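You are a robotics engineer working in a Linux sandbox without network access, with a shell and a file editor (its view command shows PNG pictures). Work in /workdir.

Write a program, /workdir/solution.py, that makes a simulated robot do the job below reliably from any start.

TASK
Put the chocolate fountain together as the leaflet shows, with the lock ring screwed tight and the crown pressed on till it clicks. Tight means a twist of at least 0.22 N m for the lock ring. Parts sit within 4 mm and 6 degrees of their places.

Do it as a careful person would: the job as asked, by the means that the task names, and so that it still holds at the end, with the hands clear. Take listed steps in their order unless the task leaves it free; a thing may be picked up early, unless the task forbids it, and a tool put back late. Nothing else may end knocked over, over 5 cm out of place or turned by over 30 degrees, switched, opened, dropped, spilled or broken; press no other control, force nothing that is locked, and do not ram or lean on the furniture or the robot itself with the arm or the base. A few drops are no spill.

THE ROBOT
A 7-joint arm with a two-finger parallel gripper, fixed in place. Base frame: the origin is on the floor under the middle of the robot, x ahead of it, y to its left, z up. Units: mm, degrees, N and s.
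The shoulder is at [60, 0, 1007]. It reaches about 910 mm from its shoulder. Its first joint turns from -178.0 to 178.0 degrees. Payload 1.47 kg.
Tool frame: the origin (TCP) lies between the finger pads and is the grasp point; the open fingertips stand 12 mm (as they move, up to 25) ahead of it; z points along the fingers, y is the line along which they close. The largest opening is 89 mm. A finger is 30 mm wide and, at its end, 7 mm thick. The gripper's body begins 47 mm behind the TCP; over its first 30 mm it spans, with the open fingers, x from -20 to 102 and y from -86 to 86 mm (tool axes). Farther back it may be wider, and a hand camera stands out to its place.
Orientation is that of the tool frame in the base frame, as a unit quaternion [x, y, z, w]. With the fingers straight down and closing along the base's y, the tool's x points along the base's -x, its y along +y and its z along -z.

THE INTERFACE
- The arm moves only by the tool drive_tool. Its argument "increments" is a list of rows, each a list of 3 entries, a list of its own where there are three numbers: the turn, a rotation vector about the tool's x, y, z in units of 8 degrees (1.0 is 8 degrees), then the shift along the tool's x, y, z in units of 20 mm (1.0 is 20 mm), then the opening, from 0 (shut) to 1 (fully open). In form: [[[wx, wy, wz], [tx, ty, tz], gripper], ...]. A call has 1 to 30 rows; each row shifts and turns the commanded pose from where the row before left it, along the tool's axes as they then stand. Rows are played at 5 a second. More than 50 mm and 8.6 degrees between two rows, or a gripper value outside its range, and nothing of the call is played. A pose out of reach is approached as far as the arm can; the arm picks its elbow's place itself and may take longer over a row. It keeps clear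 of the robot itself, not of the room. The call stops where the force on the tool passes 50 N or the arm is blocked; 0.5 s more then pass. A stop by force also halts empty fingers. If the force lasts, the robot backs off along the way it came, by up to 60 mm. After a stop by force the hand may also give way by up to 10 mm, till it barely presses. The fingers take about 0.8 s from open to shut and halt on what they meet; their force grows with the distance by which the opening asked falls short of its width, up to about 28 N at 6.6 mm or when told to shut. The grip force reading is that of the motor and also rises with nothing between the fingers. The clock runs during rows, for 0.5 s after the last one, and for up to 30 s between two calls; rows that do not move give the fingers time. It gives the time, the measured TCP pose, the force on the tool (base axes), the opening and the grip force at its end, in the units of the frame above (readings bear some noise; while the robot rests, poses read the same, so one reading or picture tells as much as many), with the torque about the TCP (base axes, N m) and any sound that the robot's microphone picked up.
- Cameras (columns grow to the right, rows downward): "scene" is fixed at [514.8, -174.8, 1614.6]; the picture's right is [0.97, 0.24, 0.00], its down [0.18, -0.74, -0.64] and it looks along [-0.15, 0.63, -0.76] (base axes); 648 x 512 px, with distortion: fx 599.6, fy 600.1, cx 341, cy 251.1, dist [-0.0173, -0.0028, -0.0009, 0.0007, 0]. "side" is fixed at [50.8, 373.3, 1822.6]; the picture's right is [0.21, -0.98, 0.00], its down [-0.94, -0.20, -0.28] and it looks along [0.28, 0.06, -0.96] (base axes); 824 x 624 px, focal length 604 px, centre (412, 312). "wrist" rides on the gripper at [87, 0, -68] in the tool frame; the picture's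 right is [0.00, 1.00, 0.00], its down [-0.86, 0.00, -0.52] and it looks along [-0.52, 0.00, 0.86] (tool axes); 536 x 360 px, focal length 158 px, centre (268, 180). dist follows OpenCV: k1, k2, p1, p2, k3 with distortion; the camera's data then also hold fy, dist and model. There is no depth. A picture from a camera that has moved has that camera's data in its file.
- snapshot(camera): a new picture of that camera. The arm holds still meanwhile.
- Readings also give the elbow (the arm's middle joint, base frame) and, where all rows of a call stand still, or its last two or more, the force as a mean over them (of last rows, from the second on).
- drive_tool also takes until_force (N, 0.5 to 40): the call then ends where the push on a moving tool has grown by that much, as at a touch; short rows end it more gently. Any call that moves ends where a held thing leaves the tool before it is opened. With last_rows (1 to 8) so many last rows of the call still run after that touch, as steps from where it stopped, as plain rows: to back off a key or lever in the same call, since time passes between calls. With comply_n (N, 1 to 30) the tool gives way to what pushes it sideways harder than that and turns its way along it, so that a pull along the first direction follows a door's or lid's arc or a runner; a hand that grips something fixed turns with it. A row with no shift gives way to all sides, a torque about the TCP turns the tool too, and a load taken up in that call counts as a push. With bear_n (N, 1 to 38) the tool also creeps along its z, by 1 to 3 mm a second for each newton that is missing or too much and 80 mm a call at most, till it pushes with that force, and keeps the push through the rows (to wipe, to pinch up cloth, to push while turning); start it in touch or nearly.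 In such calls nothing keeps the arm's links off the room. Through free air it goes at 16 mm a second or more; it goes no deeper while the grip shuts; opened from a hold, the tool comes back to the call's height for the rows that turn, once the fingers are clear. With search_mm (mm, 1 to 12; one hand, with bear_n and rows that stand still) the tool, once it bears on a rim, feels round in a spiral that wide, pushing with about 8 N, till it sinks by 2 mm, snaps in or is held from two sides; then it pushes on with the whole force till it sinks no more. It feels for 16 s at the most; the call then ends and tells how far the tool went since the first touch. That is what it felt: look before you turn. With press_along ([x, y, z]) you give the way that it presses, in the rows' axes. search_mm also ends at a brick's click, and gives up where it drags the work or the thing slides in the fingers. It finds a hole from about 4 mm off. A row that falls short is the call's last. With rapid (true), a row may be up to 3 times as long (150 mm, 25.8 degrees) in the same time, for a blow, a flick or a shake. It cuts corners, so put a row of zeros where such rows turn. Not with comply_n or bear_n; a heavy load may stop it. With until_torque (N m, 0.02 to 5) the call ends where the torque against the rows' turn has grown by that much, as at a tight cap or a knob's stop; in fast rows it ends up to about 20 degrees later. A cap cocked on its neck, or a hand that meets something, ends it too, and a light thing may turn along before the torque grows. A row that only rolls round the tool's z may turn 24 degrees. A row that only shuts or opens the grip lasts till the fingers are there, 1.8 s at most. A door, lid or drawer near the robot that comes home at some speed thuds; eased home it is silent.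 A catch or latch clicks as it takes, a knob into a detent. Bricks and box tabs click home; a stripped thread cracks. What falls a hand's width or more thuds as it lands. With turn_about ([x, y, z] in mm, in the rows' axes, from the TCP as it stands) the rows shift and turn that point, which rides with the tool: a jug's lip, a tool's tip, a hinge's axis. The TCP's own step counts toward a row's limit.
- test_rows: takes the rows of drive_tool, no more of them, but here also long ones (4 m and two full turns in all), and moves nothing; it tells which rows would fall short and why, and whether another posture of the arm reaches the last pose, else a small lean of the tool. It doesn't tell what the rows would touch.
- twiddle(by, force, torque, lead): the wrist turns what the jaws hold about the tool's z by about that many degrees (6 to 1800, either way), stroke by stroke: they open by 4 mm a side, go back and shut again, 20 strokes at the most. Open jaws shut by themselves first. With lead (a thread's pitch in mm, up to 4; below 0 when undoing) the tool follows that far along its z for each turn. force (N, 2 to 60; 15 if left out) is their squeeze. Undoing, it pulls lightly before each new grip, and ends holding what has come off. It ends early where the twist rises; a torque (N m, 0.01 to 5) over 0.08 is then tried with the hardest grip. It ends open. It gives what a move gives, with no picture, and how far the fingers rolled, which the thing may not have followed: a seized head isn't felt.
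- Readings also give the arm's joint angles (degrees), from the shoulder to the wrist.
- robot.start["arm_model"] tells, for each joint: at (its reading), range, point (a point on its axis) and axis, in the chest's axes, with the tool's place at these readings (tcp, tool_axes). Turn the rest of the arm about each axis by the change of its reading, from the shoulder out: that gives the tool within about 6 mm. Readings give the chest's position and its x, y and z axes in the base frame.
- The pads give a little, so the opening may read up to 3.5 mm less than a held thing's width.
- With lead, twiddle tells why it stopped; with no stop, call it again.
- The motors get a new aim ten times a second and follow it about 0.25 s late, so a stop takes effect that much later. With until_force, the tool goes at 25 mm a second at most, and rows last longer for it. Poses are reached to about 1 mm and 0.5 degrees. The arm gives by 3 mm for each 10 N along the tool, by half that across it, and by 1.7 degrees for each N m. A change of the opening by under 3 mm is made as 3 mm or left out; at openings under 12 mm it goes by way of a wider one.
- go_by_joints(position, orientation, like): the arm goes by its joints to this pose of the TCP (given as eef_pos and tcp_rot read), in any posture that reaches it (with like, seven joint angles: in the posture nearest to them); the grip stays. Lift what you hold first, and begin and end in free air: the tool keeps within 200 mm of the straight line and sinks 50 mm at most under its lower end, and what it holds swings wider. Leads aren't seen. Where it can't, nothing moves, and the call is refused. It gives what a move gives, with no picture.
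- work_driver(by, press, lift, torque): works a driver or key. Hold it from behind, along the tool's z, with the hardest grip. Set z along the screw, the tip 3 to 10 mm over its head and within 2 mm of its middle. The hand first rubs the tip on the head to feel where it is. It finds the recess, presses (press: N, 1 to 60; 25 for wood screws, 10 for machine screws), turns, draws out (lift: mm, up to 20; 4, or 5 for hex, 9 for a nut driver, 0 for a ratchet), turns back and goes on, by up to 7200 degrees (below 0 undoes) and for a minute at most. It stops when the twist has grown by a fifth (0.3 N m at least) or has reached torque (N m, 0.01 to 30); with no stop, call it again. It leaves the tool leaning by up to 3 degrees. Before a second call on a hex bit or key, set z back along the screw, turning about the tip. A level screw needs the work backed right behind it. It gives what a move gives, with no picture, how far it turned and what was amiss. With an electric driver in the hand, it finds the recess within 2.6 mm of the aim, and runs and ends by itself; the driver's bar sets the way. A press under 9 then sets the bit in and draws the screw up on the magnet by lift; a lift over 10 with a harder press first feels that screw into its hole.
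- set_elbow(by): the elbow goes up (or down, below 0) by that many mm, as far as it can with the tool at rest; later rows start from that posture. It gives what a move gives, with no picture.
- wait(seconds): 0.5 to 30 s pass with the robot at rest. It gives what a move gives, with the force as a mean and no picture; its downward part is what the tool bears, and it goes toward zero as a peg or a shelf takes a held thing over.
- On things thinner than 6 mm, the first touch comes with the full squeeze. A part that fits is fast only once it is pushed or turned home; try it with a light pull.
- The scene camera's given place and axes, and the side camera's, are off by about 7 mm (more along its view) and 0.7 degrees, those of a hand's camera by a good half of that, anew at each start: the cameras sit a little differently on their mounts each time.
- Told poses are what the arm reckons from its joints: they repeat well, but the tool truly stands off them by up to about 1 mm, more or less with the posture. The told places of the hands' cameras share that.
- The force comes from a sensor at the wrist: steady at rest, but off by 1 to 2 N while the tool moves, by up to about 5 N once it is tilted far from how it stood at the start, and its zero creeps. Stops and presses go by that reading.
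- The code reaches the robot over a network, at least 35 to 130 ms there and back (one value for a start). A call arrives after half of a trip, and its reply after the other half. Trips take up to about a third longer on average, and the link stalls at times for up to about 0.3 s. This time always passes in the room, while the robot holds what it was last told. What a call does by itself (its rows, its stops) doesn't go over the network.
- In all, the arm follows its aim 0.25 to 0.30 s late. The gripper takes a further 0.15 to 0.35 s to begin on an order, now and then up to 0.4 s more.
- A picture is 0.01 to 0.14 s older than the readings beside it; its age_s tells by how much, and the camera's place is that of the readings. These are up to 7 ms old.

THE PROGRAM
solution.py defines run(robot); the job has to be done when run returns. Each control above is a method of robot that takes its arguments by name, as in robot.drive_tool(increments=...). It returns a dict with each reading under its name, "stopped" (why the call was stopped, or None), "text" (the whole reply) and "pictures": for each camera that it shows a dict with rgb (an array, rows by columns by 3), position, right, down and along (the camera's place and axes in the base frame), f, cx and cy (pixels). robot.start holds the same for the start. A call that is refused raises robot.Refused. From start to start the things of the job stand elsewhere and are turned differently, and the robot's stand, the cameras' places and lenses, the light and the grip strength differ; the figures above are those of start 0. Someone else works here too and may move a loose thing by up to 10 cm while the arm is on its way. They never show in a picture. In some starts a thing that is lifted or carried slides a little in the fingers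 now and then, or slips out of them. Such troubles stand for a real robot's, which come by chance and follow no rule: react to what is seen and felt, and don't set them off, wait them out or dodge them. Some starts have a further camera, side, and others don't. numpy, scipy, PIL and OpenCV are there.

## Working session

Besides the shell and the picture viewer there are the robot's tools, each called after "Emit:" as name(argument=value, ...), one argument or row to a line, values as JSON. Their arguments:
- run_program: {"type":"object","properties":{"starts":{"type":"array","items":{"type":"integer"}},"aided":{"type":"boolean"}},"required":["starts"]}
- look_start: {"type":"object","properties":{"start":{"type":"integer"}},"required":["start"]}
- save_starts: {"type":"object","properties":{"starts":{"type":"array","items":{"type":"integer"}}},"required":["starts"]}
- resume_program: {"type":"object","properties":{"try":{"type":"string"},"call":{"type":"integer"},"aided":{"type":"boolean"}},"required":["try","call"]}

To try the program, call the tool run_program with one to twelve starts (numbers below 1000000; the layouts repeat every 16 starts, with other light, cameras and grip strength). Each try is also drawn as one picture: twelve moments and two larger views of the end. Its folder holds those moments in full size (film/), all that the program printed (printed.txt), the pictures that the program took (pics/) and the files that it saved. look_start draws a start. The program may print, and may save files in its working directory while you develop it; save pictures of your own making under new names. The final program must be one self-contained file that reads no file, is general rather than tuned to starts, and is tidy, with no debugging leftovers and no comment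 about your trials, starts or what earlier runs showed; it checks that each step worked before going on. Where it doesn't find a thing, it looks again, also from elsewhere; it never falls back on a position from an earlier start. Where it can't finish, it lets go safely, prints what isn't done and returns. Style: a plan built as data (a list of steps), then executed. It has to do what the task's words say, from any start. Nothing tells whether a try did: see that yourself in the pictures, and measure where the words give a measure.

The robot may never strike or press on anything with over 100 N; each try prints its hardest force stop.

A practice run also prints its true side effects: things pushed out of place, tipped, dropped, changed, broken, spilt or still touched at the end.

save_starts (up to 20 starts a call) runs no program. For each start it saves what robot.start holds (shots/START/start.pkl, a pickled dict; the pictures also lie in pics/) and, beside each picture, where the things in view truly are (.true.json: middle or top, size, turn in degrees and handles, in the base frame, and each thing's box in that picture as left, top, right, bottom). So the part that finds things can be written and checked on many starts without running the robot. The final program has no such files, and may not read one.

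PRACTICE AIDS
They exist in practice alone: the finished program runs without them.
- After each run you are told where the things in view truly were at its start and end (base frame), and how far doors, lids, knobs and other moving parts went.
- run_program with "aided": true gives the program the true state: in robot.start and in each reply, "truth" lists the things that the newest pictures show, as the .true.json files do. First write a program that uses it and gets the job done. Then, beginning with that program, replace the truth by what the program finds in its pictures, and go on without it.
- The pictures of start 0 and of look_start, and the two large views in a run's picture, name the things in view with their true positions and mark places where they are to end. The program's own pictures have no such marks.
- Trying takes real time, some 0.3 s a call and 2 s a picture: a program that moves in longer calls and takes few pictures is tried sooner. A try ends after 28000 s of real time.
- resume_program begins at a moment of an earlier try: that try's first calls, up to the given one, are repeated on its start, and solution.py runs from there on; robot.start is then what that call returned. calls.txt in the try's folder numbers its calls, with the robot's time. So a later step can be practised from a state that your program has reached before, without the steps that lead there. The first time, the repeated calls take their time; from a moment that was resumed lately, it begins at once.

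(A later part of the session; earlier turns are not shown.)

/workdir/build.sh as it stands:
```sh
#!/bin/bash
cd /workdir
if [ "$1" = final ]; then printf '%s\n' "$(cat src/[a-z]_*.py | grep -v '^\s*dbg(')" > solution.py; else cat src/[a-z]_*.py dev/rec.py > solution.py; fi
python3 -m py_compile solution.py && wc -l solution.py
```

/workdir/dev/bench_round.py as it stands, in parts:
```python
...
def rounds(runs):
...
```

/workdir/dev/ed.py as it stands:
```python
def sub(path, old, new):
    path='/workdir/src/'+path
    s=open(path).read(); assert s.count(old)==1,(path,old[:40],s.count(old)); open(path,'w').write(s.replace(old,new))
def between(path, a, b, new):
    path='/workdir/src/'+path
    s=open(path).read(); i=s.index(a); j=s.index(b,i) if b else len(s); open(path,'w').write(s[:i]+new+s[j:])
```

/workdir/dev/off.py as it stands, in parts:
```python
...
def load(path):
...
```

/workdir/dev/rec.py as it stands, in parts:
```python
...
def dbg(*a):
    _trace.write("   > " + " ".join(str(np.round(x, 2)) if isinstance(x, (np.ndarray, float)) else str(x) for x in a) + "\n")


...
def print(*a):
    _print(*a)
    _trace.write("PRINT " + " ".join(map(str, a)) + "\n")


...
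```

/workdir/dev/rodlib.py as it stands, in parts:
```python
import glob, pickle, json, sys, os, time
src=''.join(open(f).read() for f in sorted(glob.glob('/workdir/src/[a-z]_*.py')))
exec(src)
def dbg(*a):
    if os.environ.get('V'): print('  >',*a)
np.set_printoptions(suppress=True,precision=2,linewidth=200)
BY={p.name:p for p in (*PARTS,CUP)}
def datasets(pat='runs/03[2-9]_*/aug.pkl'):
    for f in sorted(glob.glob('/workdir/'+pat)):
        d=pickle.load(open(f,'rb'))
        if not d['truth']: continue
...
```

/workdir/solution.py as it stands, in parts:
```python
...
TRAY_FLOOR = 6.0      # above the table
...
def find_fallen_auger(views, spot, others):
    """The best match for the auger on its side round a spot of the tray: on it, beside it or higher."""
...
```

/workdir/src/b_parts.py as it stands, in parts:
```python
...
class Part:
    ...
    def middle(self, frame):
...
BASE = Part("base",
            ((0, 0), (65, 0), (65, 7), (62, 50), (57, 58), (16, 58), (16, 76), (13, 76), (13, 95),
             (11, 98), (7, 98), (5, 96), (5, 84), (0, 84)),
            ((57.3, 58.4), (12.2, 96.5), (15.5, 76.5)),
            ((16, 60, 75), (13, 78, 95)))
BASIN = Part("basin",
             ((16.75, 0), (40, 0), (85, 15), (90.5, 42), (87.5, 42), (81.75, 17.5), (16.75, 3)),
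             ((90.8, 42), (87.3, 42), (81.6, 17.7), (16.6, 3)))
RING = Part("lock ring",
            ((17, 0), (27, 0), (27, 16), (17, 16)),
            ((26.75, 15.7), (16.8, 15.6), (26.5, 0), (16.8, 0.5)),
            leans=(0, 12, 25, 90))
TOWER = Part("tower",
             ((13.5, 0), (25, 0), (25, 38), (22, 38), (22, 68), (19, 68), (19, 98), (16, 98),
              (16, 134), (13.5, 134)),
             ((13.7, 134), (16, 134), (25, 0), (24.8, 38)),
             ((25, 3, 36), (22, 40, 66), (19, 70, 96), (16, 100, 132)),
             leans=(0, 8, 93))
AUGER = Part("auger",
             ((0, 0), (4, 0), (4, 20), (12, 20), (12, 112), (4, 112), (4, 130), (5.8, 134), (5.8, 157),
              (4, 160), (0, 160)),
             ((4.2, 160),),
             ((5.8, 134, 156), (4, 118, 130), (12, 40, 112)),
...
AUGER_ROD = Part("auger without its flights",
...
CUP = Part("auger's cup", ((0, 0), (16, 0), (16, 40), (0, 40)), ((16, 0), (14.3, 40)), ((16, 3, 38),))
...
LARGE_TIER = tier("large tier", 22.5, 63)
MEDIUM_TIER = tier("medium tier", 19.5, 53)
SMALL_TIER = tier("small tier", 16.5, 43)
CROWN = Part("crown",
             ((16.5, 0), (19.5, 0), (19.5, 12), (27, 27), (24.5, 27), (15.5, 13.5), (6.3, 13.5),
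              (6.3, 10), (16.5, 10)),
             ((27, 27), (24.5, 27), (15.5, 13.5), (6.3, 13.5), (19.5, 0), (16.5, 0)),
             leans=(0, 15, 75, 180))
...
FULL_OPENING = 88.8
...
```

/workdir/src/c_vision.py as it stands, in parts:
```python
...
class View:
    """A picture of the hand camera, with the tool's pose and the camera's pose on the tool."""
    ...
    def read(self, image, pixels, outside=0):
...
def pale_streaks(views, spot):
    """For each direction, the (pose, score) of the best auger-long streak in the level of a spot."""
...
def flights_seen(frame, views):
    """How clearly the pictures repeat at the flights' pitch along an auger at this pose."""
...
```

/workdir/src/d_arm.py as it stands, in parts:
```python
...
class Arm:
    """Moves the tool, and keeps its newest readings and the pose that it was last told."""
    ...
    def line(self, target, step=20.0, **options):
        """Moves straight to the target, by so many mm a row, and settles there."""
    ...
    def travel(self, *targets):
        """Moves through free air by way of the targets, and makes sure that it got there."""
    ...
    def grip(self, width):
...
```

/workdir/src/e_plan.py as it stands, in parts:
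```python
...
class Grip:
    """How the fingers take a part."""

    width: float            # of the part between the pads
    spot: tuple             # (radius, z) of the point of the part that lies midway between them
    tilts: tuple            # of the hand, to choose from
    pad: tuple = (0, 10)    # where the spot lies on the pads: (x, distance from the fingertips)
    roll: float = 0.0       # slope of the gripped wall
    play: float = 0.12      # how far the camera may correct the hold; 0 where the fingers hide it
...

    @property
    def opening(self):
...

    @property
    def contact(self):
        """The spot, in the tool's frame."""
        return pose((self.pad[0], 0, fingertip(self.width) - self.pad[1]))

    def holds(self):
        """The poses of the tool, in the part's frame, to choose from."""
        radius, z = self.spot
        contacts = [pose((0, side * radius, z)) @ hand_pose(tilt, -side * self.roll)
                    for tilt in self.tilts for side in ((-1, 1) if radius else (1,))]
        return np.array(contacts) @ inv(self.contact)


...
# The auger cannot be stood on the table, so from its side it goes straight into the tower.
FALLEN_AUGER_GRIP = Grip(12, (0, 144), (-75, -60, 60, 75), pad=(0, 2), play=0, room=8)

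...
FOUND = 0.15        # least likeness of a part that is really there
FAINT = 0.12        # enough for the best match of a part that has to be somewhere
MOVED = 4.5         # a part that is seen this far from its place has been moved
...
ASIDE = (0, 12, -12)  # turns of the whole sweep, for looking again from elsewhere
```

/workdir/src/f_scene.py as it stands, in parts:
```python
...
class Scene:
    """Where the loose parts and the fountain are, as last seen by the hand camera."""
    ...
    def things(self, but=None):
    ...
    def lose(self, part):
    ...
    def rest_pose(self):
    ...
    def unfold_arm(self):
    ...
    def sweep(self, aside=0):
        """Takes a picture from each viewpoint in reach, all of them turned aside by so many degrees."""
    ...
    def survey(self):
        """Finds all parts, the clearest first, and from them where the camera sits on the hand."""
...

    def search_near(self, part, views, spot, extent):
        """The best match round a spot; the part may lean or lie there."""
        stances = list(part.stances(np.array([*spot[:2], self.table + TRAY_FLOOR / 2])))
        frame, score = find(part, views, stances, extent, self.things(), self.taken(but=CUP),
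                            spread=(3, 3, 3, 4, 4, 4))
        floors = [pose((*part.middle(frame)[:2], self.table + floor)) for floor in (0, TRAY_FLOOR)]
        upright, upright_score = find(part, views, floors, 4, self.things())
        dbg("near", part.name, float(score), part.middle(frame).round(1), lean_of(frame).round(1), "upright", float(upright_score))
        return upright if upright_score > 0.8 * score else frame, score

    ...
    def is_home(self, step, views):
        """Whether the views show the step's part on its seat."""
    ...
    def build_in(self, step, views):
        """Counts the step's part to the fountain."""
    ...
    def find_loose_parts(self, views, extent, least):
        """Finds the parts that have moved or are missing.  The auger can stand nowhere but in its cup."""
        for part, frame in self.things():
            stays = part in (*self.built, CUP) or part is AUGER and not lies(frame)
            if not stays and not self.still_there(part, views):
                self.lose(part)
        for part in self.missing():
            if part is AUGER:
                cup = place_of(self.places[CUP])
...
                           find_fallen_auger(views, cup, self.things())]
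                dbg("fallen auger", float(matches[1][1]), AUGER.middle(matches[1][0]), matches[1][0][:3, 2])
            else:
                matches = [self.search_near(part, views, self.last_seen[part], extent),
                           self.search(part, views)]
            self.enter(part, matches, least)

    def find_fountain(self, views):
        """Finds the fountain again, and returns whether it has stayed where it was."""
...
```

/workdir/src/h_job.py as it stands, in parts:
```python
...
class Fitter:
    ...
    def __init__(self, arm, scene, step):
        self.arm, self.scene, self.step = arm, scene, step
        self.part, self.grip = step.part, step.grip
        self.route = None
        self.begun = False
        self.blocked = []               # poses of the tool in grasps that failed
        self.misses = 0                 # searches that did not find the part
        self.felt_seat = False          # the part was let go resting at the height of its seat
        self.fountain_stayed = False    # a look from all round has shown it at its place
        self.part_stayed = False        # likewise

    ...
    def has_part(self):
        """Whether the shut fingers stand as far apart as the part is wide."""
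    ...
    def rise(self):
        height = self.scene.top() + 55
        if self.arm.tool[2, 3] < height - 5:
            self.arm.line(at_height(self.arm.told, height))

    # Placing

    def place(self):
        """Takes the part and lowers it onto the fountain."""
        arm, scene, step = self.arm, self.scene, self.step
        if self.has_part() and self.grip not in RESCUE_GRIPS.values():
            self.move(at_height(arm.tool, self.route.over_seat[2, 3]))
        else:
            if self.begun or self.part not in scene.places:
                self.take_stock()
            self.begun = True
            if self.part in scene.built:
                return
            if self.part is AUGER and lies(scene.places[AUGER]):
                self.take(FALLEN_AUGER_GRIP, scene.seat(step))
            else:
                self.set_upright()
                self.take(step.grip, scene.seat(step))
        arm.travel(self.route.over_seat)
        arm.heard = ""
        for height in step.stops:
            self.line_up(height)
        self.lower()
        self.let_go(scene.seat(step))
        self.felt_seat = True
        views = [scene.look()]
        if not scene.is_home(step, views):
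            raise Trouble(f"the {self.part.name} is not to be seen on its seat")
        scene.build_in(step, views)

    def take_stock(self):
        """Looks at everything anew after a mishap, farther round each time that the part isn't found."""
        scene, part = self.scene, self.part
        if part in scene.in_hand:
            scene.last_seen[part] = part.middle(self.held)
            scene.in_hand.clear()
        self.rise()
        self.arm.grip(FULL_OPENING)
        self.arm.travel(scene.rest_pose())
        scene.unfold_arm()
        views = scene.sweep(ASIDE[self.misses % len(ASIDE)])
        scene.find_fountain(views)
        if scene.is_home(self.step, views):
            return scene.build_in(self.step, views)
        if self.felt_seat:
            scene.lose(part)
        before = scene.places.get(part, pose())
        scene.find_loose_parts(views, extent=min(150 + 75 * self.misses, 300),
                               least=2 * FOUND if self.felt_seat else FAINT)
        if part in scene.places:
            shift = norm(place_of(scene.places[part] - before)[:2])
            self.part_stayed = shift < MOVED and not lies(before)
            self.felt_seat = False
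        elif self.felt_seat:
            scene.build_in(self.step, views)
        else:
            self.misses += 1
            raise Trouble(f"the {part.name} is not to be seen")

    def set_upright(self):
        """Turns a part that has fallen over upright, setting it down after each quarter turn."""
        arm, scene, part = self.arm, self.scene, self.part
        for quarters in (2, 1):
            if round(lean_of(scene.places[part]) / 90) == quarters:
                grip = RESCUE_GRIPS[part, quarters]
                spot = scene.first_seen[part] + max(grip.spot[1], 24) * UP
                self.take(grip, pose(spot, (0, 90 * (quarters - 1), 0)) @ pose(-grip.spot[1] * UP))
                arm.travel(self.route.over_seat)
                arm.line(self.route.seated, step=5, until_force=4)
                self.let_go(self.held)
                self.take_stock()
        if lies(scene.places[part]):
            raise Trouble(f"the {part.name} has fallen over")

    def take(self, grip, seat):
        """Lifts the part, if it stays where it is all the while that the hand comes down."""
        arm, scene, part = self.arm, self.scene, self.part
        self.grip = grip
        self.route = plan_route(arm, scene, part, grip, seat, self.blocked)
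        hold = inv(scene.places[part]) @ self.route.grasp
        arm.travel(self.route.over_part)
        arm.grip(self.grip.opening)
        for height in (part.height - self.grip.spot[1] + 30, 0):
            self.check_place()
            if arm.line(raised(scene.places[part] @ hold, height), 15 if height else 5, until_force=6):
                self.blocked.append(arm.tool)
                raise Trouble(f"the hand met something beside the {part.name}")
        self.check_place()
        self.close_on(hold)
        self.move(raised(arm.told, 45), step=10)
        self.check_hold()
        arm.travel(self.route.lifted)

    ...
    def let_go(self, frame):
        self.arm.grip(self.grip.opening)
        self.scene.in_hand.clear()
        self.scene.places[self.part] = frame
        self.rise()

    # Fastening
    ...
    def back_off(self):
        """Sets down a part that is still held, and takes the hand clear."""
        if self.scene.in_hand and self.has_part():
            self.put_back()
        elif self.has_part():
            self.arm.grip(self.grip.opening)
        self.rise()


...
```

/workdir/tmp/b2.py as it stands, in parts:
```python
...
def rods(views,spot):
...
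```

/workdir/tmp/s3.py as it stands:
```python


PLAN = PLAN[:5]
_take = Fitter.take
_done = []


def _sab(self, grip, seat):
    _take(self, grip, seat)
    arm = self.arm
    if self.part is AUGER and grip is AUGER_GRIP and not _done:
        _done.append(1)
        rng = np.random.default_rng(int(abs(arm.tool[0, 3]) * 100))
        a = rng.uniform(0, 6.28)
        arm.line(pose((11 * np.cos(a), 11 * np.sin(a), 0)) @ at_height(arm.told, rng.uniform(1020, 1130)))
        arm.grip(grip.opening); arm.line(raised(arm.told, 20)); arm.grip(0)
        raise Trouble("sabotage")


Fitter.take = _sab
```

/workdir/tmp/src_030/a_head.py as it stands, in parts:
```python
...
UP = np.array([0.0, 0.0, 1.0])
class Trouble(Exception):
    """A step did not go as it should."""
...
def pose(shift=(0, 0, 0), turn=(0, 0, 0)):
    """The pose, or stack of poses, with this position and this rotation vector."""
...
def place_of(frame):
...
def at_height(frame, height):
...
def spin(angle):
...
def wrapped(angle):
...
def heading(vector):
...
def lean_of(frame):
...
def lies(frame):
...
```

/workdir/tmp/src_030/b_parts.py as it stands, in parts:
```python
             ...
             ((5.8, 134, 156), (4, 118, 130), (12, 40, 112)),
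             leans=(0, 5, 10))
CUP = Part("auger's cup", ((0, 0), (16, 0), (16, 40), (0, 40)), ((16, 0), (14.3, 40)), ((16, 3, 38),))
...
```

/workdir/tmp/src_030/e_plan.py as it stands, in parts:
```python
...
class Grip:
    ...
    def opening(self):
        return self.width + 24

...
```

View /workdir/runs/033_start40013/film.png

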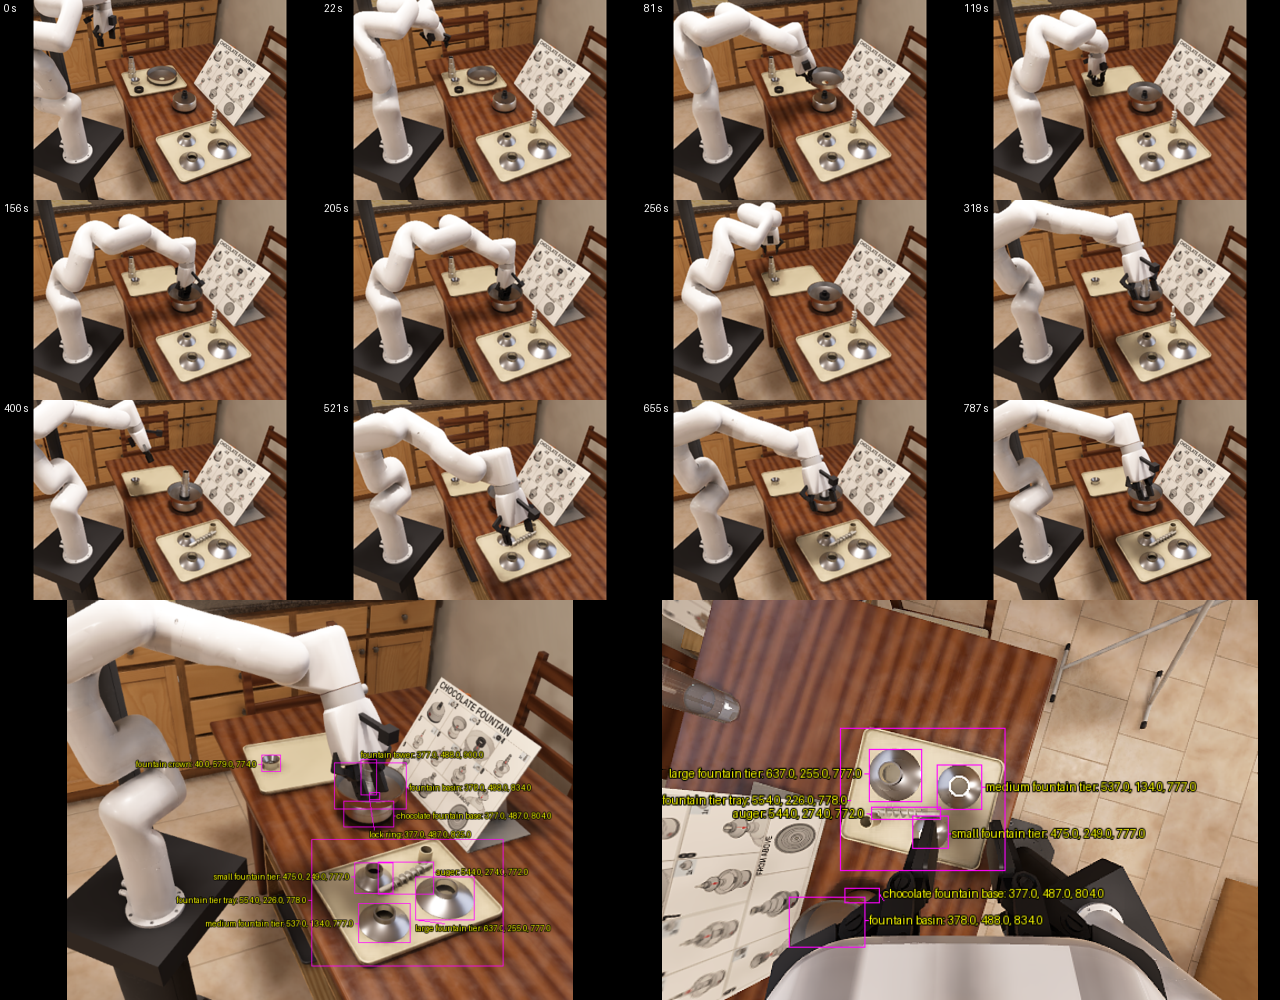

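```bash
cd /workdir && cat > tmp/e.py <<'EOF'
exec(open('dev/ed.py').read())
sub('e_plan.py','''where the fingers hide it
''','''where the fingers hide it
    room: float = 24.0      # how much wider than the part the fingers open
''')
sub('e_plan.py','return self.width + 24','return self.width + self.room')
sub('e_plan.py','pad=(0, 2), play=0)','pad=(0, 2), play=0, room=8)')
sub('b_parts.py','leans=(0, 5, 10))','leans=(0, 5, 10, 17))')
sub('f_scene.py','self.search_near(part, views, cup, 10)','self.search_near(part, views, cup, 18)')
EOF
python3 tmp/e.py && ./build.sh final && cat > tmp/b6.py <<'EOF'
exec(open('/workdir/dev/rodlib.py').read())
D={n[4:]:(sc,v) for n,sc,v,c,t in datasets('runs/032_*/aug.pkl')}
for k,(sc,v) in D.items():
    cup=place_of(sc.places[CUP]); t0=time.time()
    out=f'{k} empty cup {sc.search_near(AUGER,v,cup,18)[1]:.2f} t{time.time()-t0:.0f}'
    if os.path.exists(f'runs/033_{k}'):
        L=pickle.load(open(f'runs/033_{k}/log.pkl','rb')); rounds=[]
        for n,kw,r in L:
            if 'eef_pos' in r: tool=pose(r['eef_pos'],Rotation.from_quat(r['tcp_rot']).as_rotvec(degrees=True))
            tr=([t for t in r.get('truth',[]) if t['name']=='auger'] or [tr])[0]
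            if n=='go_by_joints': rounds.append([[],None])
            if n=='snapshot' and len(rounds[-1][0])<8: rounds[-1][0].append(View(r['pictures']['wrist'],tool,v[0].mount,88.8)); rounds[-1][1]=tr
        for vs,tr in rounds[1:4]:
            f,s=sc.search_near(AUGER,vs,cup,18)
            out+=f" | tilt {tr['tilt']}: {s:.2f} {lean_of(f):.0f} {(AUGER.middle(f)-tr['centre']).round(0)}"
    print(out,flush=True)
EOF
python3 tmp/b6.py
```

```text
1389 solution.py
start1000 empty cup 0.00 t1 | tilt 10: 0.36 9 [0. 0. 0.]
start1001 empty cup 0.02 t1 | tilt 17: 0.11 17 [ 2.  1. -9.] | tilt 17: 0.15 16 [-1.  3. -7.] | tilt 17: 0.08 17 [  2.   1. -10.]
start1002 empty cup 0.00 t1
start1003 empty cup 0.00 t1 | tilt 0: 0.32 0 [ 1. -0.  2.]
start1004 empty cup 0.00 t1 | tilt 9: 0.18 10 [-0.  1.  1.]
start1005 empty cup 0.06 t2
start40013 empty cup 0.02 t2 | tilt 10: 0.31 10 [-0. -0. -1.] | tilt 90: 0.02 9 [19. 73. 67.] | tilt 90: 0.00 0 [24. 76. 65.]
start40015 empty cup 0.00 t1 | tilt 7: 0.16 4 [ 2.  6. -1.] | tilt 101: 0.00 0 [  23. -111.   62.] | tilt 101: 0.00 0 [  23. -111.   62.]
```

```bash
cd /workdir && cat > tmp/e.py <<'EOF'
exec(open('dev/ed.py').read())
sub('f_scene.py','''    def search_near(self, part, views, spot, extent):
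        """The best match round a spot; the part may lean or lie there."""
        stances = list(part.stances(np.array([*spot[:2], self.table + TRAY_FLOOR / 2])))
''','''    def search_near(self, part, views, spot, extent, height=TRAY_FLOOR / 2):
        """The best match round a spot; the part may lean or lie there, about so high over the table."""
        stances = list(part.stances(np.array([*spot[:2], self.table + height])))
''')
sub('f_scene.py','''                matches = [self.search_near(part, views, cup, 18),
                           find_fallen_auger(views, cup, self.things())]
                dbg("fallen auger", float(matches[1][1]), AUGER.middle(matches[1][0]), matches[1][0][:3, 2])
''','''                matches = [self.search_near(part, views, cup, 18, height) for height in (4, 11, 18)]
                matches.append(find_fallen_auger(views, cup, self.things()))
                dbg("fallen auger", float(matches[-1][1]), AUGER.middle(matches[-1][0]), matches[-1][0][:3, 2])
''')
EOF
python3 tmp/e.py && sed -i 's/sc.search_near(AUGER,v,cup,18)\[1\]/max(sc.search_near(AUGER,v,cup,18,h)[1] for h in (4,11,18))/; s/f,s=sc.search_near(AUGER,vs,cup,18)/f,s=max((sc.search_near(AUGER,vs,cup,18,h) for h in (4,11,18)),key=lambda m:m[1])/' tmp/b6.py && python3 tmp/b6.py
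sed -i 's/11 \* np.cos(a), 11 \* np.sin(a)/24 * np.cos(a), 24 * np.sin(a)/' tmp/s3.py; cat src/[a-z]_*.py tmp/s3.py dev/rec.py > solution.py; python3 -m py_compile solution.py
```

```text
start1000 empty cup 0.00 t3 | tilt 10: 0.35 9 [-0. -0.  0.]
start1001 empty cup 0.02 t4 | tilt 17: 0.27 17 [ 0. -1. -1.] | tilt 17: 0.32 17 [-0. -0.  0.] | tilt 17: 0.29 17 [-0. -1. -0.]
start1002 empty cup 0.00 t3
start1003 empty cup 0.02 t4 | tilt 0: 0.32 0 [ 1. -0.  1.]
start1004 empty cup 0.00 t4 | tilt 9: 0.18 7 [ 0. -3.  0.]
start1005 empty cup 0.07 t5
start40013 empty cup 0.00 t4 | tilt 10: 0.31 10 [ 0. -1. -1.] | tilt 90: 0.02 17 [ 7. 75. 73.] | tilt 90: 0.00 0 [24. 76. 66.]
start40015 empty cup 0.00 t3 | tilt 7: 0.21 7 [-0.  1. -1.] | tilt 101: 0.00 0 [  23. -111.   63.] | tilt 101: 0.00 0 [  23. -111.   63.]
```

Emit:
run_program(
  starts=[1000,1001,1003,1004,1006,40017],
  aided=true,
)

```text
start 1000: the program ran to its end; ended at 254 s after 138 calls; force stops 0; side effects: fountain motor is still touched; picture: runs/034_start1000/film.png
truly, at the start (base frame, mm): chocolate fountain base middle [398.0, 344.0, 804.0], turned -112.0 degrees; fountain basin middle [221.0, 611.0, 782.0], turned -142.0 degrees; fountain tower middle [98.0, 533.0, 828.0], turned -44.0 degrees; auger middle [635.0, 275.0, 841.0], turned -45.0 degrees; large fountain tier middle [700.0, 178.0, 777.0], turned -45.0 degrees; medium fountain tier middle [597.0, 61.0, 777.0], turned -45.0 degrees; small fountain tier middle [539.0, 173.0, 777.0], turned -45.0 degrees; lock ring middle [216.0, 419.0, 769.0], turned -44.0 degrees; fountain crown middle [157.0, 476.0, 774.0], turned -44.0 degrees; fountain tier tray middle [617.0, 152.0, 778.0], turned -45.0 degrees
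truly, at the end (base frame, mm): chocolate fountain base middle [515.0, 65.0, 1008.0], turned 86.0 degrees; fountain basin middle [513.0, 67.0, 1038.0], turned 78.0 degrees; fountain tower middle [98.0, 533.0, 828.0], turned -44.0 degrees; auger middle [635.0, 275.0, 841.0], turned -45.0 degrees; large fountain tier middle [700.0, 178.0, 777.0], turned -45.0 degrees; medium fountain tier middle [597.0, 61.0, 777.0], turned -45.0 degrees; small fountain tier middle [539.0, 173.0, 777.0], turned -45.0 degrees; lock ring middle [280.0, 463.0, 769.0], turned -44.0 degrees; fountain crown middle [157.0, 476.0, 774.0], turned -44.0 degrees; fountain tier tray middle [617.0, 152.0, 778.0], turned -45.0 degrees
trouble: the lock ring is not where it was
trouble: the fingers missed the lock ring
trouble: the fingers missed the lock ring
trouble: the fingers missed the lock ring
trouble: the fingers missed the lock ring
trouble: the fingers missed the lock ring
trouble: the fingers missed the lock ring
trouble: the fingers missed the lock ring
trouble: the fingers missed the lock ring
not done: screw the lock ring, place the tower, place the auger

start 1001: the program ran to its end; ended at 672 s after 407 calls; force stops 0; side effects: none; picture: runs/034_start1001/film.png
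truly, at the start (base frame, mm): chocolate fountain base middle [378.0, 465.0, 804.0], turned 0.0 degrees; fountain basin middle [215.0, 632.0, 782.0], turned -157.0 degrees; fountain tower middle [17.0, 602.0, 828.0], turned -44.0 degrees; auger middle [539.0, 367.0, 841.0], turned -47.0 degrees; large fountain tier middle [601.0, 268.0, 777.0], turned -47.0 degrees; medium fountain tier middle [494.0, 154.0, 777.0], turned -47.0 degrees; small fountain tier middle [440.0, 267.0, 777.0], turned -47.0 degrees; lock ring middle [136.0, 489.0, 769.0], turned -44.0 degrees; fountain crown middle [76.0, 546.0, 774.0], turned -44.0 degrees; fountain tier tray middle [517.0, 244.0, 778.0], turned -47.0 degrees; fountain basin tray middle [152.0, 625.0, 763.0], turned -44.0 degrees
truly, at the end (base frame, mm): chocolate fountain base middle [378.0, 466.0, 804.0], turned -6.0 degrees; fountain basin middle [379.0, 467.0, 834.0], turned 151.0 degrees; fountain tower middle [378.0, 467.0, 900.0], turned -82.0 degrees; auger middle [460.0, 426.0, 766.0], turned -26.0 degrees; large fountain tier middle [601.0, 268.0, 777.0], turned -47.0 degrees; medium fountain tier middle [494.0, 154.0, 777.0], turned -47.0 degrees; small fountain tier middle [440.0, 267.0, 777.0], turned -47.0 degrees; lock ring middle [378.0, 466.0, 825.0], turned -77.0 degrees; fountain crown middle [76.0, 546.0, 774.0], turned -44.0 degrees; fountain tier tray middle [517.0, 244.0, 778.0], turned -47.0 degrees
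trouble: the lock ring is not where it was
lock ring tightened with 0.41 N m
trouble: sabotage
trouble: the auger is not to be seen
trouble: the auger is not to be seen
trouble: the auger is out of reach
trouble: the auger is out of reach
trouble: the auger is out of reach
trouble: the auger is out of reach
trouble: the auger is out of reach
not done: place the auger

start 1003: the program ran to its end; ended at 647 s after 385 calls; force stops 0; side effects: none; picture: runs/034_start1003/film.png
truly, at the start (base frame, mm): chocolate fountain base middle [332.0, 354.0, 804.0], turned -174.0 degrees; fountain basin middle [200.0, 543.0, 782.0], turned 136.0 degrees; fountain tower middle [14.0, 547.0, 828.0], turned -48.0 degrees; auger middle [546.0, 266.0, 841.0], turned -34.0 degrees; large fountain tier middle [629.0, 183.0, 777.0], turned -34.0 degrees; medium fountain tier middle [549.0, 48.0, 777.0], turned -34.0 degrees; small fountain tier middle [472.0, 147.0, 777.0], turned -34.0 degrees; lock ring middle [123.0, 425.0, 769.0], turned -48.0 degrees; fountain crown middle [68.0, 486.0, 774.0], turned -48.0 degrees; fountain tier tray middle [552.0, 141.0, 778.0], turned -34.0 degrees
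truly, at the end (base frame, mm): chocolate fountain base middle [332.0, 354.0, 804.0], turned -174.0 degrees; fountain basin middle [332.0, 354.0, 834.0], turned 137.0 degrees; fountain tower middle [332.0, 354.0, 900.0], turned -115.0 degrees; auger middle [407.0, 198.0, 779.0], turned 85.0 degrees; large fountain tier middle [629.0, 183.0, 777.0], turned -34.0 degrees; medium fountain tier middle [549.0, 48.0, 777.0], turned -34.0 degrees; small fountain tier middle [472.0, 147.0, 777.0], turned -34.0 degrees; lock ring middle [332.0, 354.0, 825.0], turned -83.0 degrees; fountain crown middle [68.0, 486.0, 774.0], turned -48.0 degrees; fountain tier tray middle [552.0, 141.0, 778.0], turned -34.0 degrees
lock ring tightened with 0.58 N m
trouble: sabotage
trouble: the auger is not to be seen
trouble: the auger is not to be seen
trouble: the hand met something beside the auger
trouble: the auger is not to be seen
trouble: the auger is not to be seen
trouble: the auger is not to be seen
trouble: the hand met something beside the auger
not done: place the auger

start 1004: the program ran to its end; ended at 756 s after 415 calls; force stops 0; side effects: none; picture: runs/034_start1004/film.png
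truly, at the start (base frame, mm): chocolate fountain base middle [493.0, -66.0, 804.0], turned 50.0 degrees; fountain basin middle [493.0, 276.0, 782.0], turned -86.0 degrees; fountain tower middle [324.0, 347.0, 828.0], turned -86.0 degrees; auger middle [554.0, -269.0, 841.0], turned -90.0 degrees; large fountain tier middle [532.0, -384.0, 777.0], turned -90.0 degrees; medium fountain tier middle [376.0, -394.0, 777.0], turned -90.0 degrees; small fountain tier middle [414.0, -274.0, 777.0], turned -90.0 degrees; lock ring middle [334.0, 183.0, 769.0], turned -86.0 degrees; fountain crown middle [329.0, 265.0, 774.0], turned -86.0 degrees; chocolate fountain leaflet middle [761.0, -53.0, 888.0], turned -90.0 degrees; fountain basin tray middle [438.0, 272.0, 763.0], turned -86.0 degrees; fountain tier tray middle [454.0, -344.0, 778.0], turned -90.0 degrees
truly, at the end (base frame, mm): chocolate fountain base middle [493.0, -66.0, 804.0], turned 49.0 degrees; fountain basin middle [493.0, -66.0, 834.0], turned -104.0 degrees; fountain tower middle [492.0, -65.0, 900.0], turned -149.0 degrees; auger middle [627.0, -272.0, 782.0], turned 144.0 degrees; large fountain tier middle [532.0, -384.0, 777.0], turned -90.0 degrees; medium fountain tier middle [376.0, -394.0, 777.0], turned -90.0 degrees; small fountain tier middle [414.0, -274.0, 777.0], turned -90.0 degrees; lock ring middle [492.0, -65.0, 825.0], turned -110.0 degrees; fountain crown middle [329.0, 265.0, 774.0], turned -86.0 degrees; fountain tier tray middle [454.0, -344.0, 778.0], turned -90.0 degrees
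lock ring tightened with 0.46 N m
trouble: stopped in row 8: the held thing left the tool; the commanded pose is now the measured one
trouble: the hand met something beside the auger
trouble: the hand met something beside the auger
trouble: the hand met something beside the auger
trouble: the hand met something beside the auger
trouble: the hand met something beside the auger
trouble: the hand met something beside the auger
trouble: the hand met something beside the auger
not done: place the auger

start 1006: the program ran to its end; ended at 386 s after 211 calls; force stops 0; side effects: none; picture: runs/034_start1006/film.png
truly, at the start (base frame, mm): chocolate fountain base middle [378.0, 461.0, 804.0], turned -80.0 degrees; fountain basin middle [169.0, 684.0, 782.0], turned -55.0 degrees; fountain tower middle [-13.0, 658.0, 828.0], turned -55.0 degrees; auger middle [556.0, 357.0, 841.0], turned -43.0 degrees; large fountain tier middle [625.0, 262.0, 777.0], turned -43.0 degrees; medium fountain tier middle [525.0, 142.0, 777.0], turned -43.0 degrees; small fountain tier middle [464.0, 252.0, 777.0], turned -43.0 degrees; lock ring middle [80.0, 522.0, 769.0], turned -55.0 degrees; fountain crown middle [33.0, 590.0, 774.0], turned -55.0 degrees; fountain tier tray middle [542.0, 233.0, 778.0], turned -43.0 degrees; chocolate fountain leaflet middle [573.0, 643.0, 888.0], turned -45.0 degrees
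truly, at the end (base frame, mm): chocolate fountain base middle [377.0, 461.0, 804.0], turned -84.0 degrees; fountain basin middle [379.0, 461.0, 834.0], turned -109.0 degrees; fountain tower middle [377.0, 461.0, 900.0], turned -121.0 degrees; auger middle [378.0, 460.0, 917.0], turned -174.0 degrees; large fountain tier middle [625.0, 262.0, 777.0], turned -43.0 degrees; medium fountain tier middle [525.0, 142.0, 777.0], turned -43.0 degrees; small fountain tier middle [464.0, 252.0, 777.0], turned -43.0 degrees; lock ring middle [378.0, 461.0, 825.0], turned -98.0 degrees; fountain crown middle [33.0, 590.0, 774.0], turned -55.0 degrees; fountain tier tray middle [542.0, 233.0, 778.0], turned -43.0 degrees
lock ring tightened with 0.42 N m
trouble: sabotage
the fountain is put together

start 40017: the program ran to its end; ended at 712 s after 406 calls; force stops 0; side effects: none; picture: runs/034_start40017/film.png
truly, at the start (base frame, mm): chocolate fountain base middle [458.0, 88.0, 804.0], turned -42.0 degrees; fountain basin middle [501.0, 374.0, 782.0], turned -103.0 degrees; fountain tower middle [359.0, 491.0, 828.0], turned -103.0 degrees; auger middle [547.0, -132.0, 841.0], turned -96.0 degrees; large fountain tier middle [513.0, -244.0, 777.0], turned -96.0 degrees; medium fountain tier middle [357.0, -237.0, 777.0], turned -96.0 degrees; small fountain tier middle [408.0, -122.0, 777.0], turned -96.0 degrees; lock ring middle [322.0, 331.0, 769.0], turned -103.0 degrees; fountain crown middle [340.0, 411.0, 774.0], turned -103.0 degrees; fountain tier tray middle [440.0, -195.0, 778.0], turned -96.0 degrees; chocolate fountain leaflet middle [760.0, 100.0, 888.0], turned -90.0 degrees
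truly, at the end (base frame, mm): chocolate fountain base middle [458.0, 88.0, 804.0], turned -43.0 degrees; fountain basin middle [459.0, 88.0, 834.0], turned -83.0 degrees; fountain tower middle [458.0, 88.0, 900.0], turned -150.0 degrees; auger middle [487.0, -95.0, 772.0], turned -103.0 degrees; large fountain tier middle [513.0, -244.0, 777.0], turned -96.0 degrees; medium fountain tier middle [357.0, -237.0, 777.0], turned -96.0 degrees; small fountain tier middle [406.0, -124.0, 777.0], turned -95.0 degrees; lock ring middle [458.0, 88.0, 825.0], turned -149.0 degrees; fountain crown middle [340.0, 411.0, 774.0], turned -103.0 degrees; fountain tier tray middle [440.0, -195.0, 778.0], turned -96.0 degrees
lock ring tightened with 0.69 N m
trouble: sabotage
trouble: the hand met something beside the auger
trouble: the auger is not to be seen
trouble: the auger is not to be seen
trouble: the hand met something beside the auger
trouble: the hand met something beside the auger
trouble: the hand met something beside the auger
trouble: the hand met something beside the auger
not done: place the auger
```

```bash
cd /workdir; ./build.sh final; awk '/STEP place the lock/{f=1} f' runs/034_start1000/trace.txt | grep -E "again|placed|landmark|STEP|PRINT|w2[0-9]\.[0-9] g" | cut -c1-150 | sed -n '1,12p;$p'; echo; echo "is_home scores in take_stock over all runs:"; for f in runs/0[23]*/trace.txt; do awk -v f=$f '/STEP/{s=$5" "$6} /landmark/{l=1;next} /> placed/{if(l&&$3>0.05)print f,s,$3} /^#/{l=0}' $f; done | cut -c6-80 | head -30
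for s in 1006 1001 1003 1004 40017; do echo == $s; awk '/STEP place the auger/{f=1} f' runs/034_start$s/trace.txt | awk '/trouble/{f=1} f' | grep -E "fallen|route|sunk|grasp err|stopped|'auger'" | sed 's/ F\[.*stopped in/ stop/; s/: the force.*//; s/.*{.auger.: /TRUE /' | cut -c1-120 | awk '/route/{if(r++)next} !/route/{r=0} 1' | head -9; done
```

```text
1389 solution.py
   > STEP place the lock ring
#54 drive n11  t101.5 p[215.7, 417.5, 976.6] F[-0.1, 0.3, -0.5] T[-0.02, -0.02, -0.01] w29.9 g0.0 
   > again lock ring 0.53 0.24 [216.39 418.45 761.74]
   > again lock ring 0.01 13.58 [216.37 418.52 761.73]
PRINT trouble: the lock ring is not where it was
   > landmark 0.55 [397.76 343.6  813.38]
   > placed 0.18 [-1.15 -0.94 -1.8 ]
   > STEP screw the lock ring
#94 drive n1  t154.2 p[397.9, 344.1, 856.3] F[-2.7, -1.5, -0.2] T[0.13, -0.29, 0.02] w24.9 g27.7 
PRINT trouble: the fingers missed the lock ring
#100 drive n1  t167.5 p[398.0, 343.5, 856.1] F[-1.2, -0.2, -0.1] T[0.12, -0.26, 0.01] w24.9 g27.8 
PRINT trouble: the fingers missed the lock ring
PRINT not done: screw the lock ring, place the tower, place the auger

is_home scores in take_stock over all runs:
020_start8/trace.txt lock ring 0.43
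022_start12/trace.txt auger  0.21
023_start12/trace.txt lock ring 0.08
023_start12/trace.txt large tier 0.06
024_start5/trace.txt lock ring 0.11
026_start2001/trace.txt auger  0.3
026_start2002/trace.txt auger  0.12
026_start2007/trace.txt lock ring 0.08
027_start2002/trace.txt auger  0.09
029_start2002/trace.txt auger  0.11
029_start2006/trace.txt lock ring 0.06
034_start1000/trace.txt lock ring 0.18
== 1006
TRUE ([569.0, 395.0], 750.0, -52.0, 98)}
   > fallen auger 0.25 [568.19 395.41 779.9 ] [-0.87 -0.47 -0.11]
   > route auger 1 0.03 -90.0 157.92 [-5. 43. 54. 87. 25. 80. 72.]
   > grasp err [ 1.03  0.37 -0.34] [-0.08 -0.02  0.16] width 11.6
TRUE ([570.0, 394.0], 796.0, -54.0, 98)}
TRUE ([377.0, 463.0], 991.0, -172.0, 1)}
TRUE ([377.0, 463.0], 960.0, -172.0, 1)}
#206 drive n26 {'until_force': 5} t380.2 p[393.9, 451.2, 993.3] stop row 23
#207 snap  {'tower': ([377.0, 462.0], 833.0, -121.0, 1), 'auger': ([376.0, 462.0], 837.0, -173.0, 2)}
== 1001
TRUE ([460.0, 426.0], 752.0, -26.0, 90)}
   > fallen auger 0.1 [459.54 425.17 766.9 ] [ 0.44  0.9  -0.01]
   > fallen auger 0.1 [463.95 433.9  767.63] [0.45 0.89 0.01]
   > fallen auger 0.14 [459.82 425.29 767.38] [0.45 0.9  0.  ]
   > route auger 0 179.71 -90.0 690.8 [-138.  -41.  161.   80.   72.  111.   50.]
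   > fallen auger 0.16 [459.61 424.45 766.71] [0.44 0.9  0.  ]
   > route auger 0 179.94 -90.0 668.4 [-135.  -42.  157.   80.   74.  113.   50.]
   > fallen auger 0.16 [459.63 424.75 766.82] [ 0.44  0.9  -0.  ]
   > route auger 0 179.89 -90.0 984.85 [-143.  -40.  169.   80.   68.  108.   51.]
== 1003
TRUE ([407.0, 198.0], 745.0, 85.0, 77)}
   > fallen auger 0.1 [691.98 248.66 771.42] [ 0.79 -0.61 -0.01]
   > fallen auger 0.07 [627.23 291.47 780.27] [ 0.84 -0.54  0.02]
   > fallen auger 0.2 [411.62 194.48 772.98] [ 0.95 -0.29  0.09]
   > route auger 2 -179.97 -75.0 107.38 [-18. -52.  84. 129. -10.  55.  93.]
#255 drive n12 {'until_force': 6} t445.1 p[481.6, 174.6, 822.6] stop row 7
   > fallen auger 0.08 [652.45 268.9  788.41] [-0.86  0.51  0.03]
   > fallen auger 0.1 [693.12 249.94 770.06] [-0.79  0.61  0.01]
   > fallen auger 0.08 [620.93 298.24 770.09] [ 0.85 -0.52  0.03]
== 1004
PRINT trouble: stopped in row 8: the held thing left the tool; the commanded pose is now the measured one
TRUE ([627.0, -272.0], 768.0, 144.0, 90)}
   > fallen auger 0.37 [ 627.54 -269.31  784.51] [ 0.58  0.81 -0.02]
   > route auger 3 1.19 90.0 76.21 [ -78.   24.   42.  112.   47.   93. -132.]
#187 drive n14 {'until_force': 6} t364.1 p[670.0, -210.9, 857.2] stop row 13
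   > fallen auger 0.36 [ 628.04 -269.13  784.45] [ 0.58  0.81 -0.02]
   > route auger 3 -0.05 90.0 89.06 [ -76.   24.   40.  112.   48.   93. -132.]
#223 drive n14 {'until_force': 6} t423.6 p[669.5, -212.5, 856.9] stop row 13
   > fallen auger 0.36 [ 627.35 -270.88  783.33] [0.57 0.82 0.  ]
== 40017
TRUE ([487.0, -95.0], 758.0, -103.0, 90), 'small  tier': ([406.0, -124.0], 761.0, -95.0, 0)}
   > fallen auger 0.2 [487.51 -95.03 774.  ] [ 0.98 -0.22 -0.  ]
   > route auger 3 179.55 -75.0 119.65 [-51. -71.  87. 137.  -5.  54.  94.]
#192 drive n12 {'until_force': 6} t367.3 p[555.7, -110.4, 829.2] stop row 5
   > fallen auger 0.09 [488.94 -96.75 777.18] [ 0.98 -0.22 -0.01]
   > fallen auger 0.13 [489.45 -96.51 774.58] [ 0.97 -0.24 -0.05]
   > fallen auger 0.17 [487.78 -95.32 774.68] [ 0.98 -0.22 -0.03]
   > route auger 3 179.67 -75.0 127.01 [-51. -77.  87. 137.   2.  54.  88.]
#290 drive n12 {'until_force': 6} t514.0 p[556.6, -110.0, 829.2] stop row 5
```

```bash
cd /workdir && cat > tmp/e.py <<'EOF'
exec(open('dev/ed.py').read())
sub('h_job.py','''        self.felt_seat = False          # the part was let go resting at the height of its seat
''','''        self.brought = False            # the part was last held over its seat
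        self.felt_seat = False          # and was let go resting at the seat's height
''')
sub('h_job.py','''        arm.travel(self.route.over_seat)
        arm.heard = ""
''','''        arm.travel(self.route.over_seat)
        self.brought = True
        arm.heard = ""
''')
between('h_job.py','''        self.rise()
        self.arm.grip(FULL_OPENING)
''','''    def set_upright''','''        self.withdraw()
        self.arm.grip(FULL_OPENING)
        self.arm.travel(scene.rest_pose())
        scene.unfold_arm()
        views = scene.sweep(ASIDE[self.misses % len(ASIDE)])
        scene.find_fountain(views)
        seems_home = self.felt_seat or self.brought and scene.is_home(self.step, views)
        if self.felt_seat:
            scene.lose(part)
        before = scene.places.get(part, pose())
        scene.find_loose_parts(views, extent=min(150 + 75 * self.misses, 300),
                               least=2 * FOUND if seems_home else FAINT)
        if part in scene.places:
            shift = norm(place_of(scene.places[part] - before)[:2])
            self.part_stayed = shift < MOVED and not lies(before)
            self.brought = self.felt_seat = False
        elif seems_home:
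            scene.build_in(self.step, views)
        else:
            self.misses += 1
            raise Trouble(f"the {part.name} is not to be seen")

''')
sub('h_job.py','''            self.arm.line(at_height(self.arm.told, height))
''','''            self.arm.line(at_height(self.arm.told, height))

    def withdraw(self):
        """Opens the fingers, whatever they have shut on, and takes the hand up."""
        self.arm.grip(self.grip.opening)
        self.rise()
''')
sub('h_job.py','''        self.arm.grip(self.grip.opening)
        self.scene.in_hand.clear()
        self.scene.places[self.part] = frame
        self.rise()
''','''        self.scene.in_hand.clear()
        self.scene.places[self.part] = frame
        self.withdraw()
''')
sub('h_job.py','''        elif self.has_part():
            self.arm.grip(self.grip.opening)
        self.rise()
''','''        self.withdraw()
''')
sub('h_job.py','''            arm.grip(self.grip.opening)
            scene.lose(part)
''','''            scene.lose(part)
''')
EOF
python3 tmp/e.py && ./build.sh final
cat > tmp/mk.py <<'EOF'
exec(open('/workdir/dev/rodlib.py').read())
NAMES={'chocolate fountain base':BASE,'fountain basin':BASIN,'fountain tower':TOWER,'large fountain tier':LARGE_TIER,'medium fountain tier':MEDIUM_TIER,'small fountain tier':SMALL_TIER,'lock ring':RING,'fountain crown':CROWN}
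out=[]
pack=lambda v:(dict(rgb=v.rgb,f=v.focal,cx=v.centre[0]+.5,cy=v.centre[1]+.5),v.tool,v.mount)
for n,sc,v,c,t in datasets('runs/032_*/aug.pkl'):
    out.append((n,[pack(x) for x in v],{p.name:f for p,f in sc.things()},t))
def one(path):
    L=pickle.load(open(path+'/log.pkl','rb')); rounds=[]; tr={}
    for n,kw,r in L:
        if 'eef_pos' in r: tool=pose(r['eef_pos'],Rotation.from_quat(r['tcp_rot']).as_rotvec(degrees=True)); w=r['width']
        tr.update({t['name']:t for t in r.get('truth',[])})
        if n=='go_by_joints': rounds.append([[],None])
        if n=='snapshot' and w>88: rounds[-1][0].append((r['pictures']['wrist'],tool)); rounds[-1][1]=dict(tr)
    robot=type('R',(),dict(start=L[0][2])); sc=Scene(robot,Arm(robot)); sc.unfold_arm=lambda:0
    sc.sweep=lambda aside:[View(p,t,sc.mount,88.8) for p,t in rounds[0][0]]; sc.survey()
    res=[]; lying=[r for r in rounds[1:] if r[1]['auger']['tilt']>45]
    for i,(vs,tr) in enumerate(lying[:3] or rounds[-1:]):
        places={p.name:pose((*tr[k]['centre'][:2],tr[k]['foot_top_z'][0])) for k,p in NAMES.items()}; places[CUP.name]=sc.places[CUP]
        res.append((f'{path[5:]}.{i}',[(p,t,sc.mount) for p,t in vs],places,tr['auger']))
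    return res
from multiprocessing import Pool
for r in Pool(3).map(one,sorted(glob.glob('runs/03[34]_*'))): out+=r
pickle.dump(out,open('tmp/rods.pkl','wb')); print(len(out), os.cpu_count())
EOF
python3 tmp/mk.py
```

```text
1391 solution.py
32 2
```

```bash
cd /workdir && cat > tmp/b7.py <<'EOF'
import os
os.environ['OMP_NUM_THREADS']=os.environ['OPENBLAS_NUM_THREADS']='1'
exec(open('/workdir/dev/rodlib.py').read())
cv2.setNumThreads(1)
def per_view(frame,views): return sorted([2*flights_seen(frame,[v]) for v in views],reverse=True)
def one(d):
    name,vs,places,t=d
    views=[View(p,tl,m,88.8) for p,tl,m in vs]; others=[(BY[k],f) for k,f in places.items()]; spot=place_of(places[CUP.name])
    streaks=sorted([s for h in (5.5,11.5,19,30,42) for s in pale_streaks(views,spot+h*UP)],key=lambda s:-s[1])
    c=np.array(t['centre']); near=lambda f,r=14:norm(place_of(f)-c)<r and abs(wrapped(2*(heading(f[:3,0])-t['yaw']-90)))<12
    rank=[i for i,s in enumerate(streaks) if near(s[0])][:2]
    W=[per_view(m@pose(turn=(0,l,0))@pose(-80*UP),views) for m,_ in streaks[:100] if norm(place_of(m)-c)>70 for l in (90,-90)]
    Tr=[per_view(pose(c)@spin(t['yaw']+a)@pose(turn=(0,t['tilt'],0))@pose(-80*UP),views) for a in (90,-90)]
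    f=lambda X,k:max(np.mean(x[:k]) for x in X)
    return f"{name:20} {t['tilt']:3} rank {str(rank):10} "+' '.join(f'top{k} {f(Tr,k):.2f}/{f(W,k):.2f}' for k in (2,3,4))
from multiprocessing import Pool
for r in Pool(2).imap(one,pickle.load(open('tmp/rods.pkl','rb'))): print(r,flush=True)
EOF
python3 tmp/b7.py
```

```text
032_start1000         91 rank [4, 8]     top2 0.34/0.16 top3 0.33/0.12 top4 0.33/0.10
032_start1001         90 rank [3, 4]     top2 0.32/0.16 top3 0.30/0.14 top4 0.28/0.12
032_start1002         90 rank [0, 1]     top2 0.44/0.09 top3 0.43/0.07 top4 0.41/0.06
032_start1003         90 rank [3, 10]    top2 0.38/0.23 top3 0.36/0.19 top4 0.34/0.16
032_start1004         90 rank [0, 2]     top2 0.51/0.16 top3 0.48/0.14 top4 0.46/0.13
032_start1005         90 rank [8, 13]    top2 0.33/0.10 top3 0.31/0.09 top4 0.28/0.08
032_start40013        85 rank [0, 2]     top2 0.37/0.18 top3 0.36/0.16 top4 0.36/0.15
032_start40015        90 rank [0, 1]     top2 0.48/0.13 top3 0.47/0.10 top4 0.44/0.08
033_start1000.0       10 rank []         top2 0.12/0.17 top3 0.12/0.14 top4 0.11/0.12
033_start1001.0       17 rank []         top2 0.19/0.18 top3 0.17/0.15 top4 0.14/0.11
033_start1003.0        0 rank []         top2 0.25/0.26 top3 0.18/0.18 top4 0.14/0.14
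033_start1004.0        9 rank []         top2 0.24/0.27 top3 0.23/0.20 top4 0.17/0.16
033_start40013.0      90 rank [2, 10]    top2 0.32/0.14 top3 0.30/0.12 top4 0.27/0.11
033_start40013.1      90 rank [0, 4]     top2 0.30/0.15 top3 0.28/0.13 top4 0.26/0.12
033_start40013.2      90 rank [8, 18]    top2 0.35/0.13 top3 0.31/0.12 top4 0.28/0.12
033_start40015.0     101 rank []         top2 0.00/0.14 top3 -0.01/0.12 top4 -0.02/0.10
033_start40015.1     101 rank []         top2 0.00/0.15 top3 -0.01/0.13 top4 -0.02/0.12
033_start40015.2     101 rank []         top2 0.00/0.15 top3 -0.01/0.13 top4 -0.01/0.11
034_start1000.0        0 rank []         top2 0.26/0.15 top3 0.21/0.15 top4 0.18/0.13
034_start1001.0       90 rank [11, 21]   top2 0.31/0.18 top3 0.21/0.14 top4 0.16/0.11
034_start1001.1       90 rank [34, 42]   top2 0.32/0.19 top3 0.25/0.13 top4 0.20/0.10
034_start1001.2       90 rank [2, 10]    top2 0.32/0.19 top3 0.24/0.15 top4 0.19/0.12
034_start1003.0       77 rank []         top2 0.25/0.24 top3 0.24/0.18 top4 0.19/0.14
034_start1003.1       77 rank []         top2 0.28/0.26 top3 0.25/0.17 top4 0.21/0.14
034_start1003.2       77 rank []         top2 0.25/0.23 top3 0.23/0.16 top4 0.20/0.13
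034_start1004.0       90 rank [0, 2]     top2 0.48/0.28 top3 0.45/0.20 top4 0.43/0.15
034_start1004.1       90 rank [0, 2]     top2 0.44/0.28 top3 0.43/0.20 top4 0.42/0.17
034_start1004.2       90 rank [1, 4]     top2 0.43/0.27 top3 0.42/0.19 top4 0.41/0.15
034_start1006.0       98 rank [96, 212]  top2 0.21/0.17 top3 0.19/0.12 top4 0.18/0.09
034_start40017.0      90 rank [1, 3]     top2 0.29/0.18 top3 0.27/0.14 top4 0.24/0.12
034_start40017.1      90 rank [2, 9]     top2 0.16/0.16 top3 0.14/0.13 top4 0.13/0.10
034_start40017.2      90 rank [13, 23]   top2 0.24/0.19 top3 0.23/0.16 top4 0.21/0.13
```

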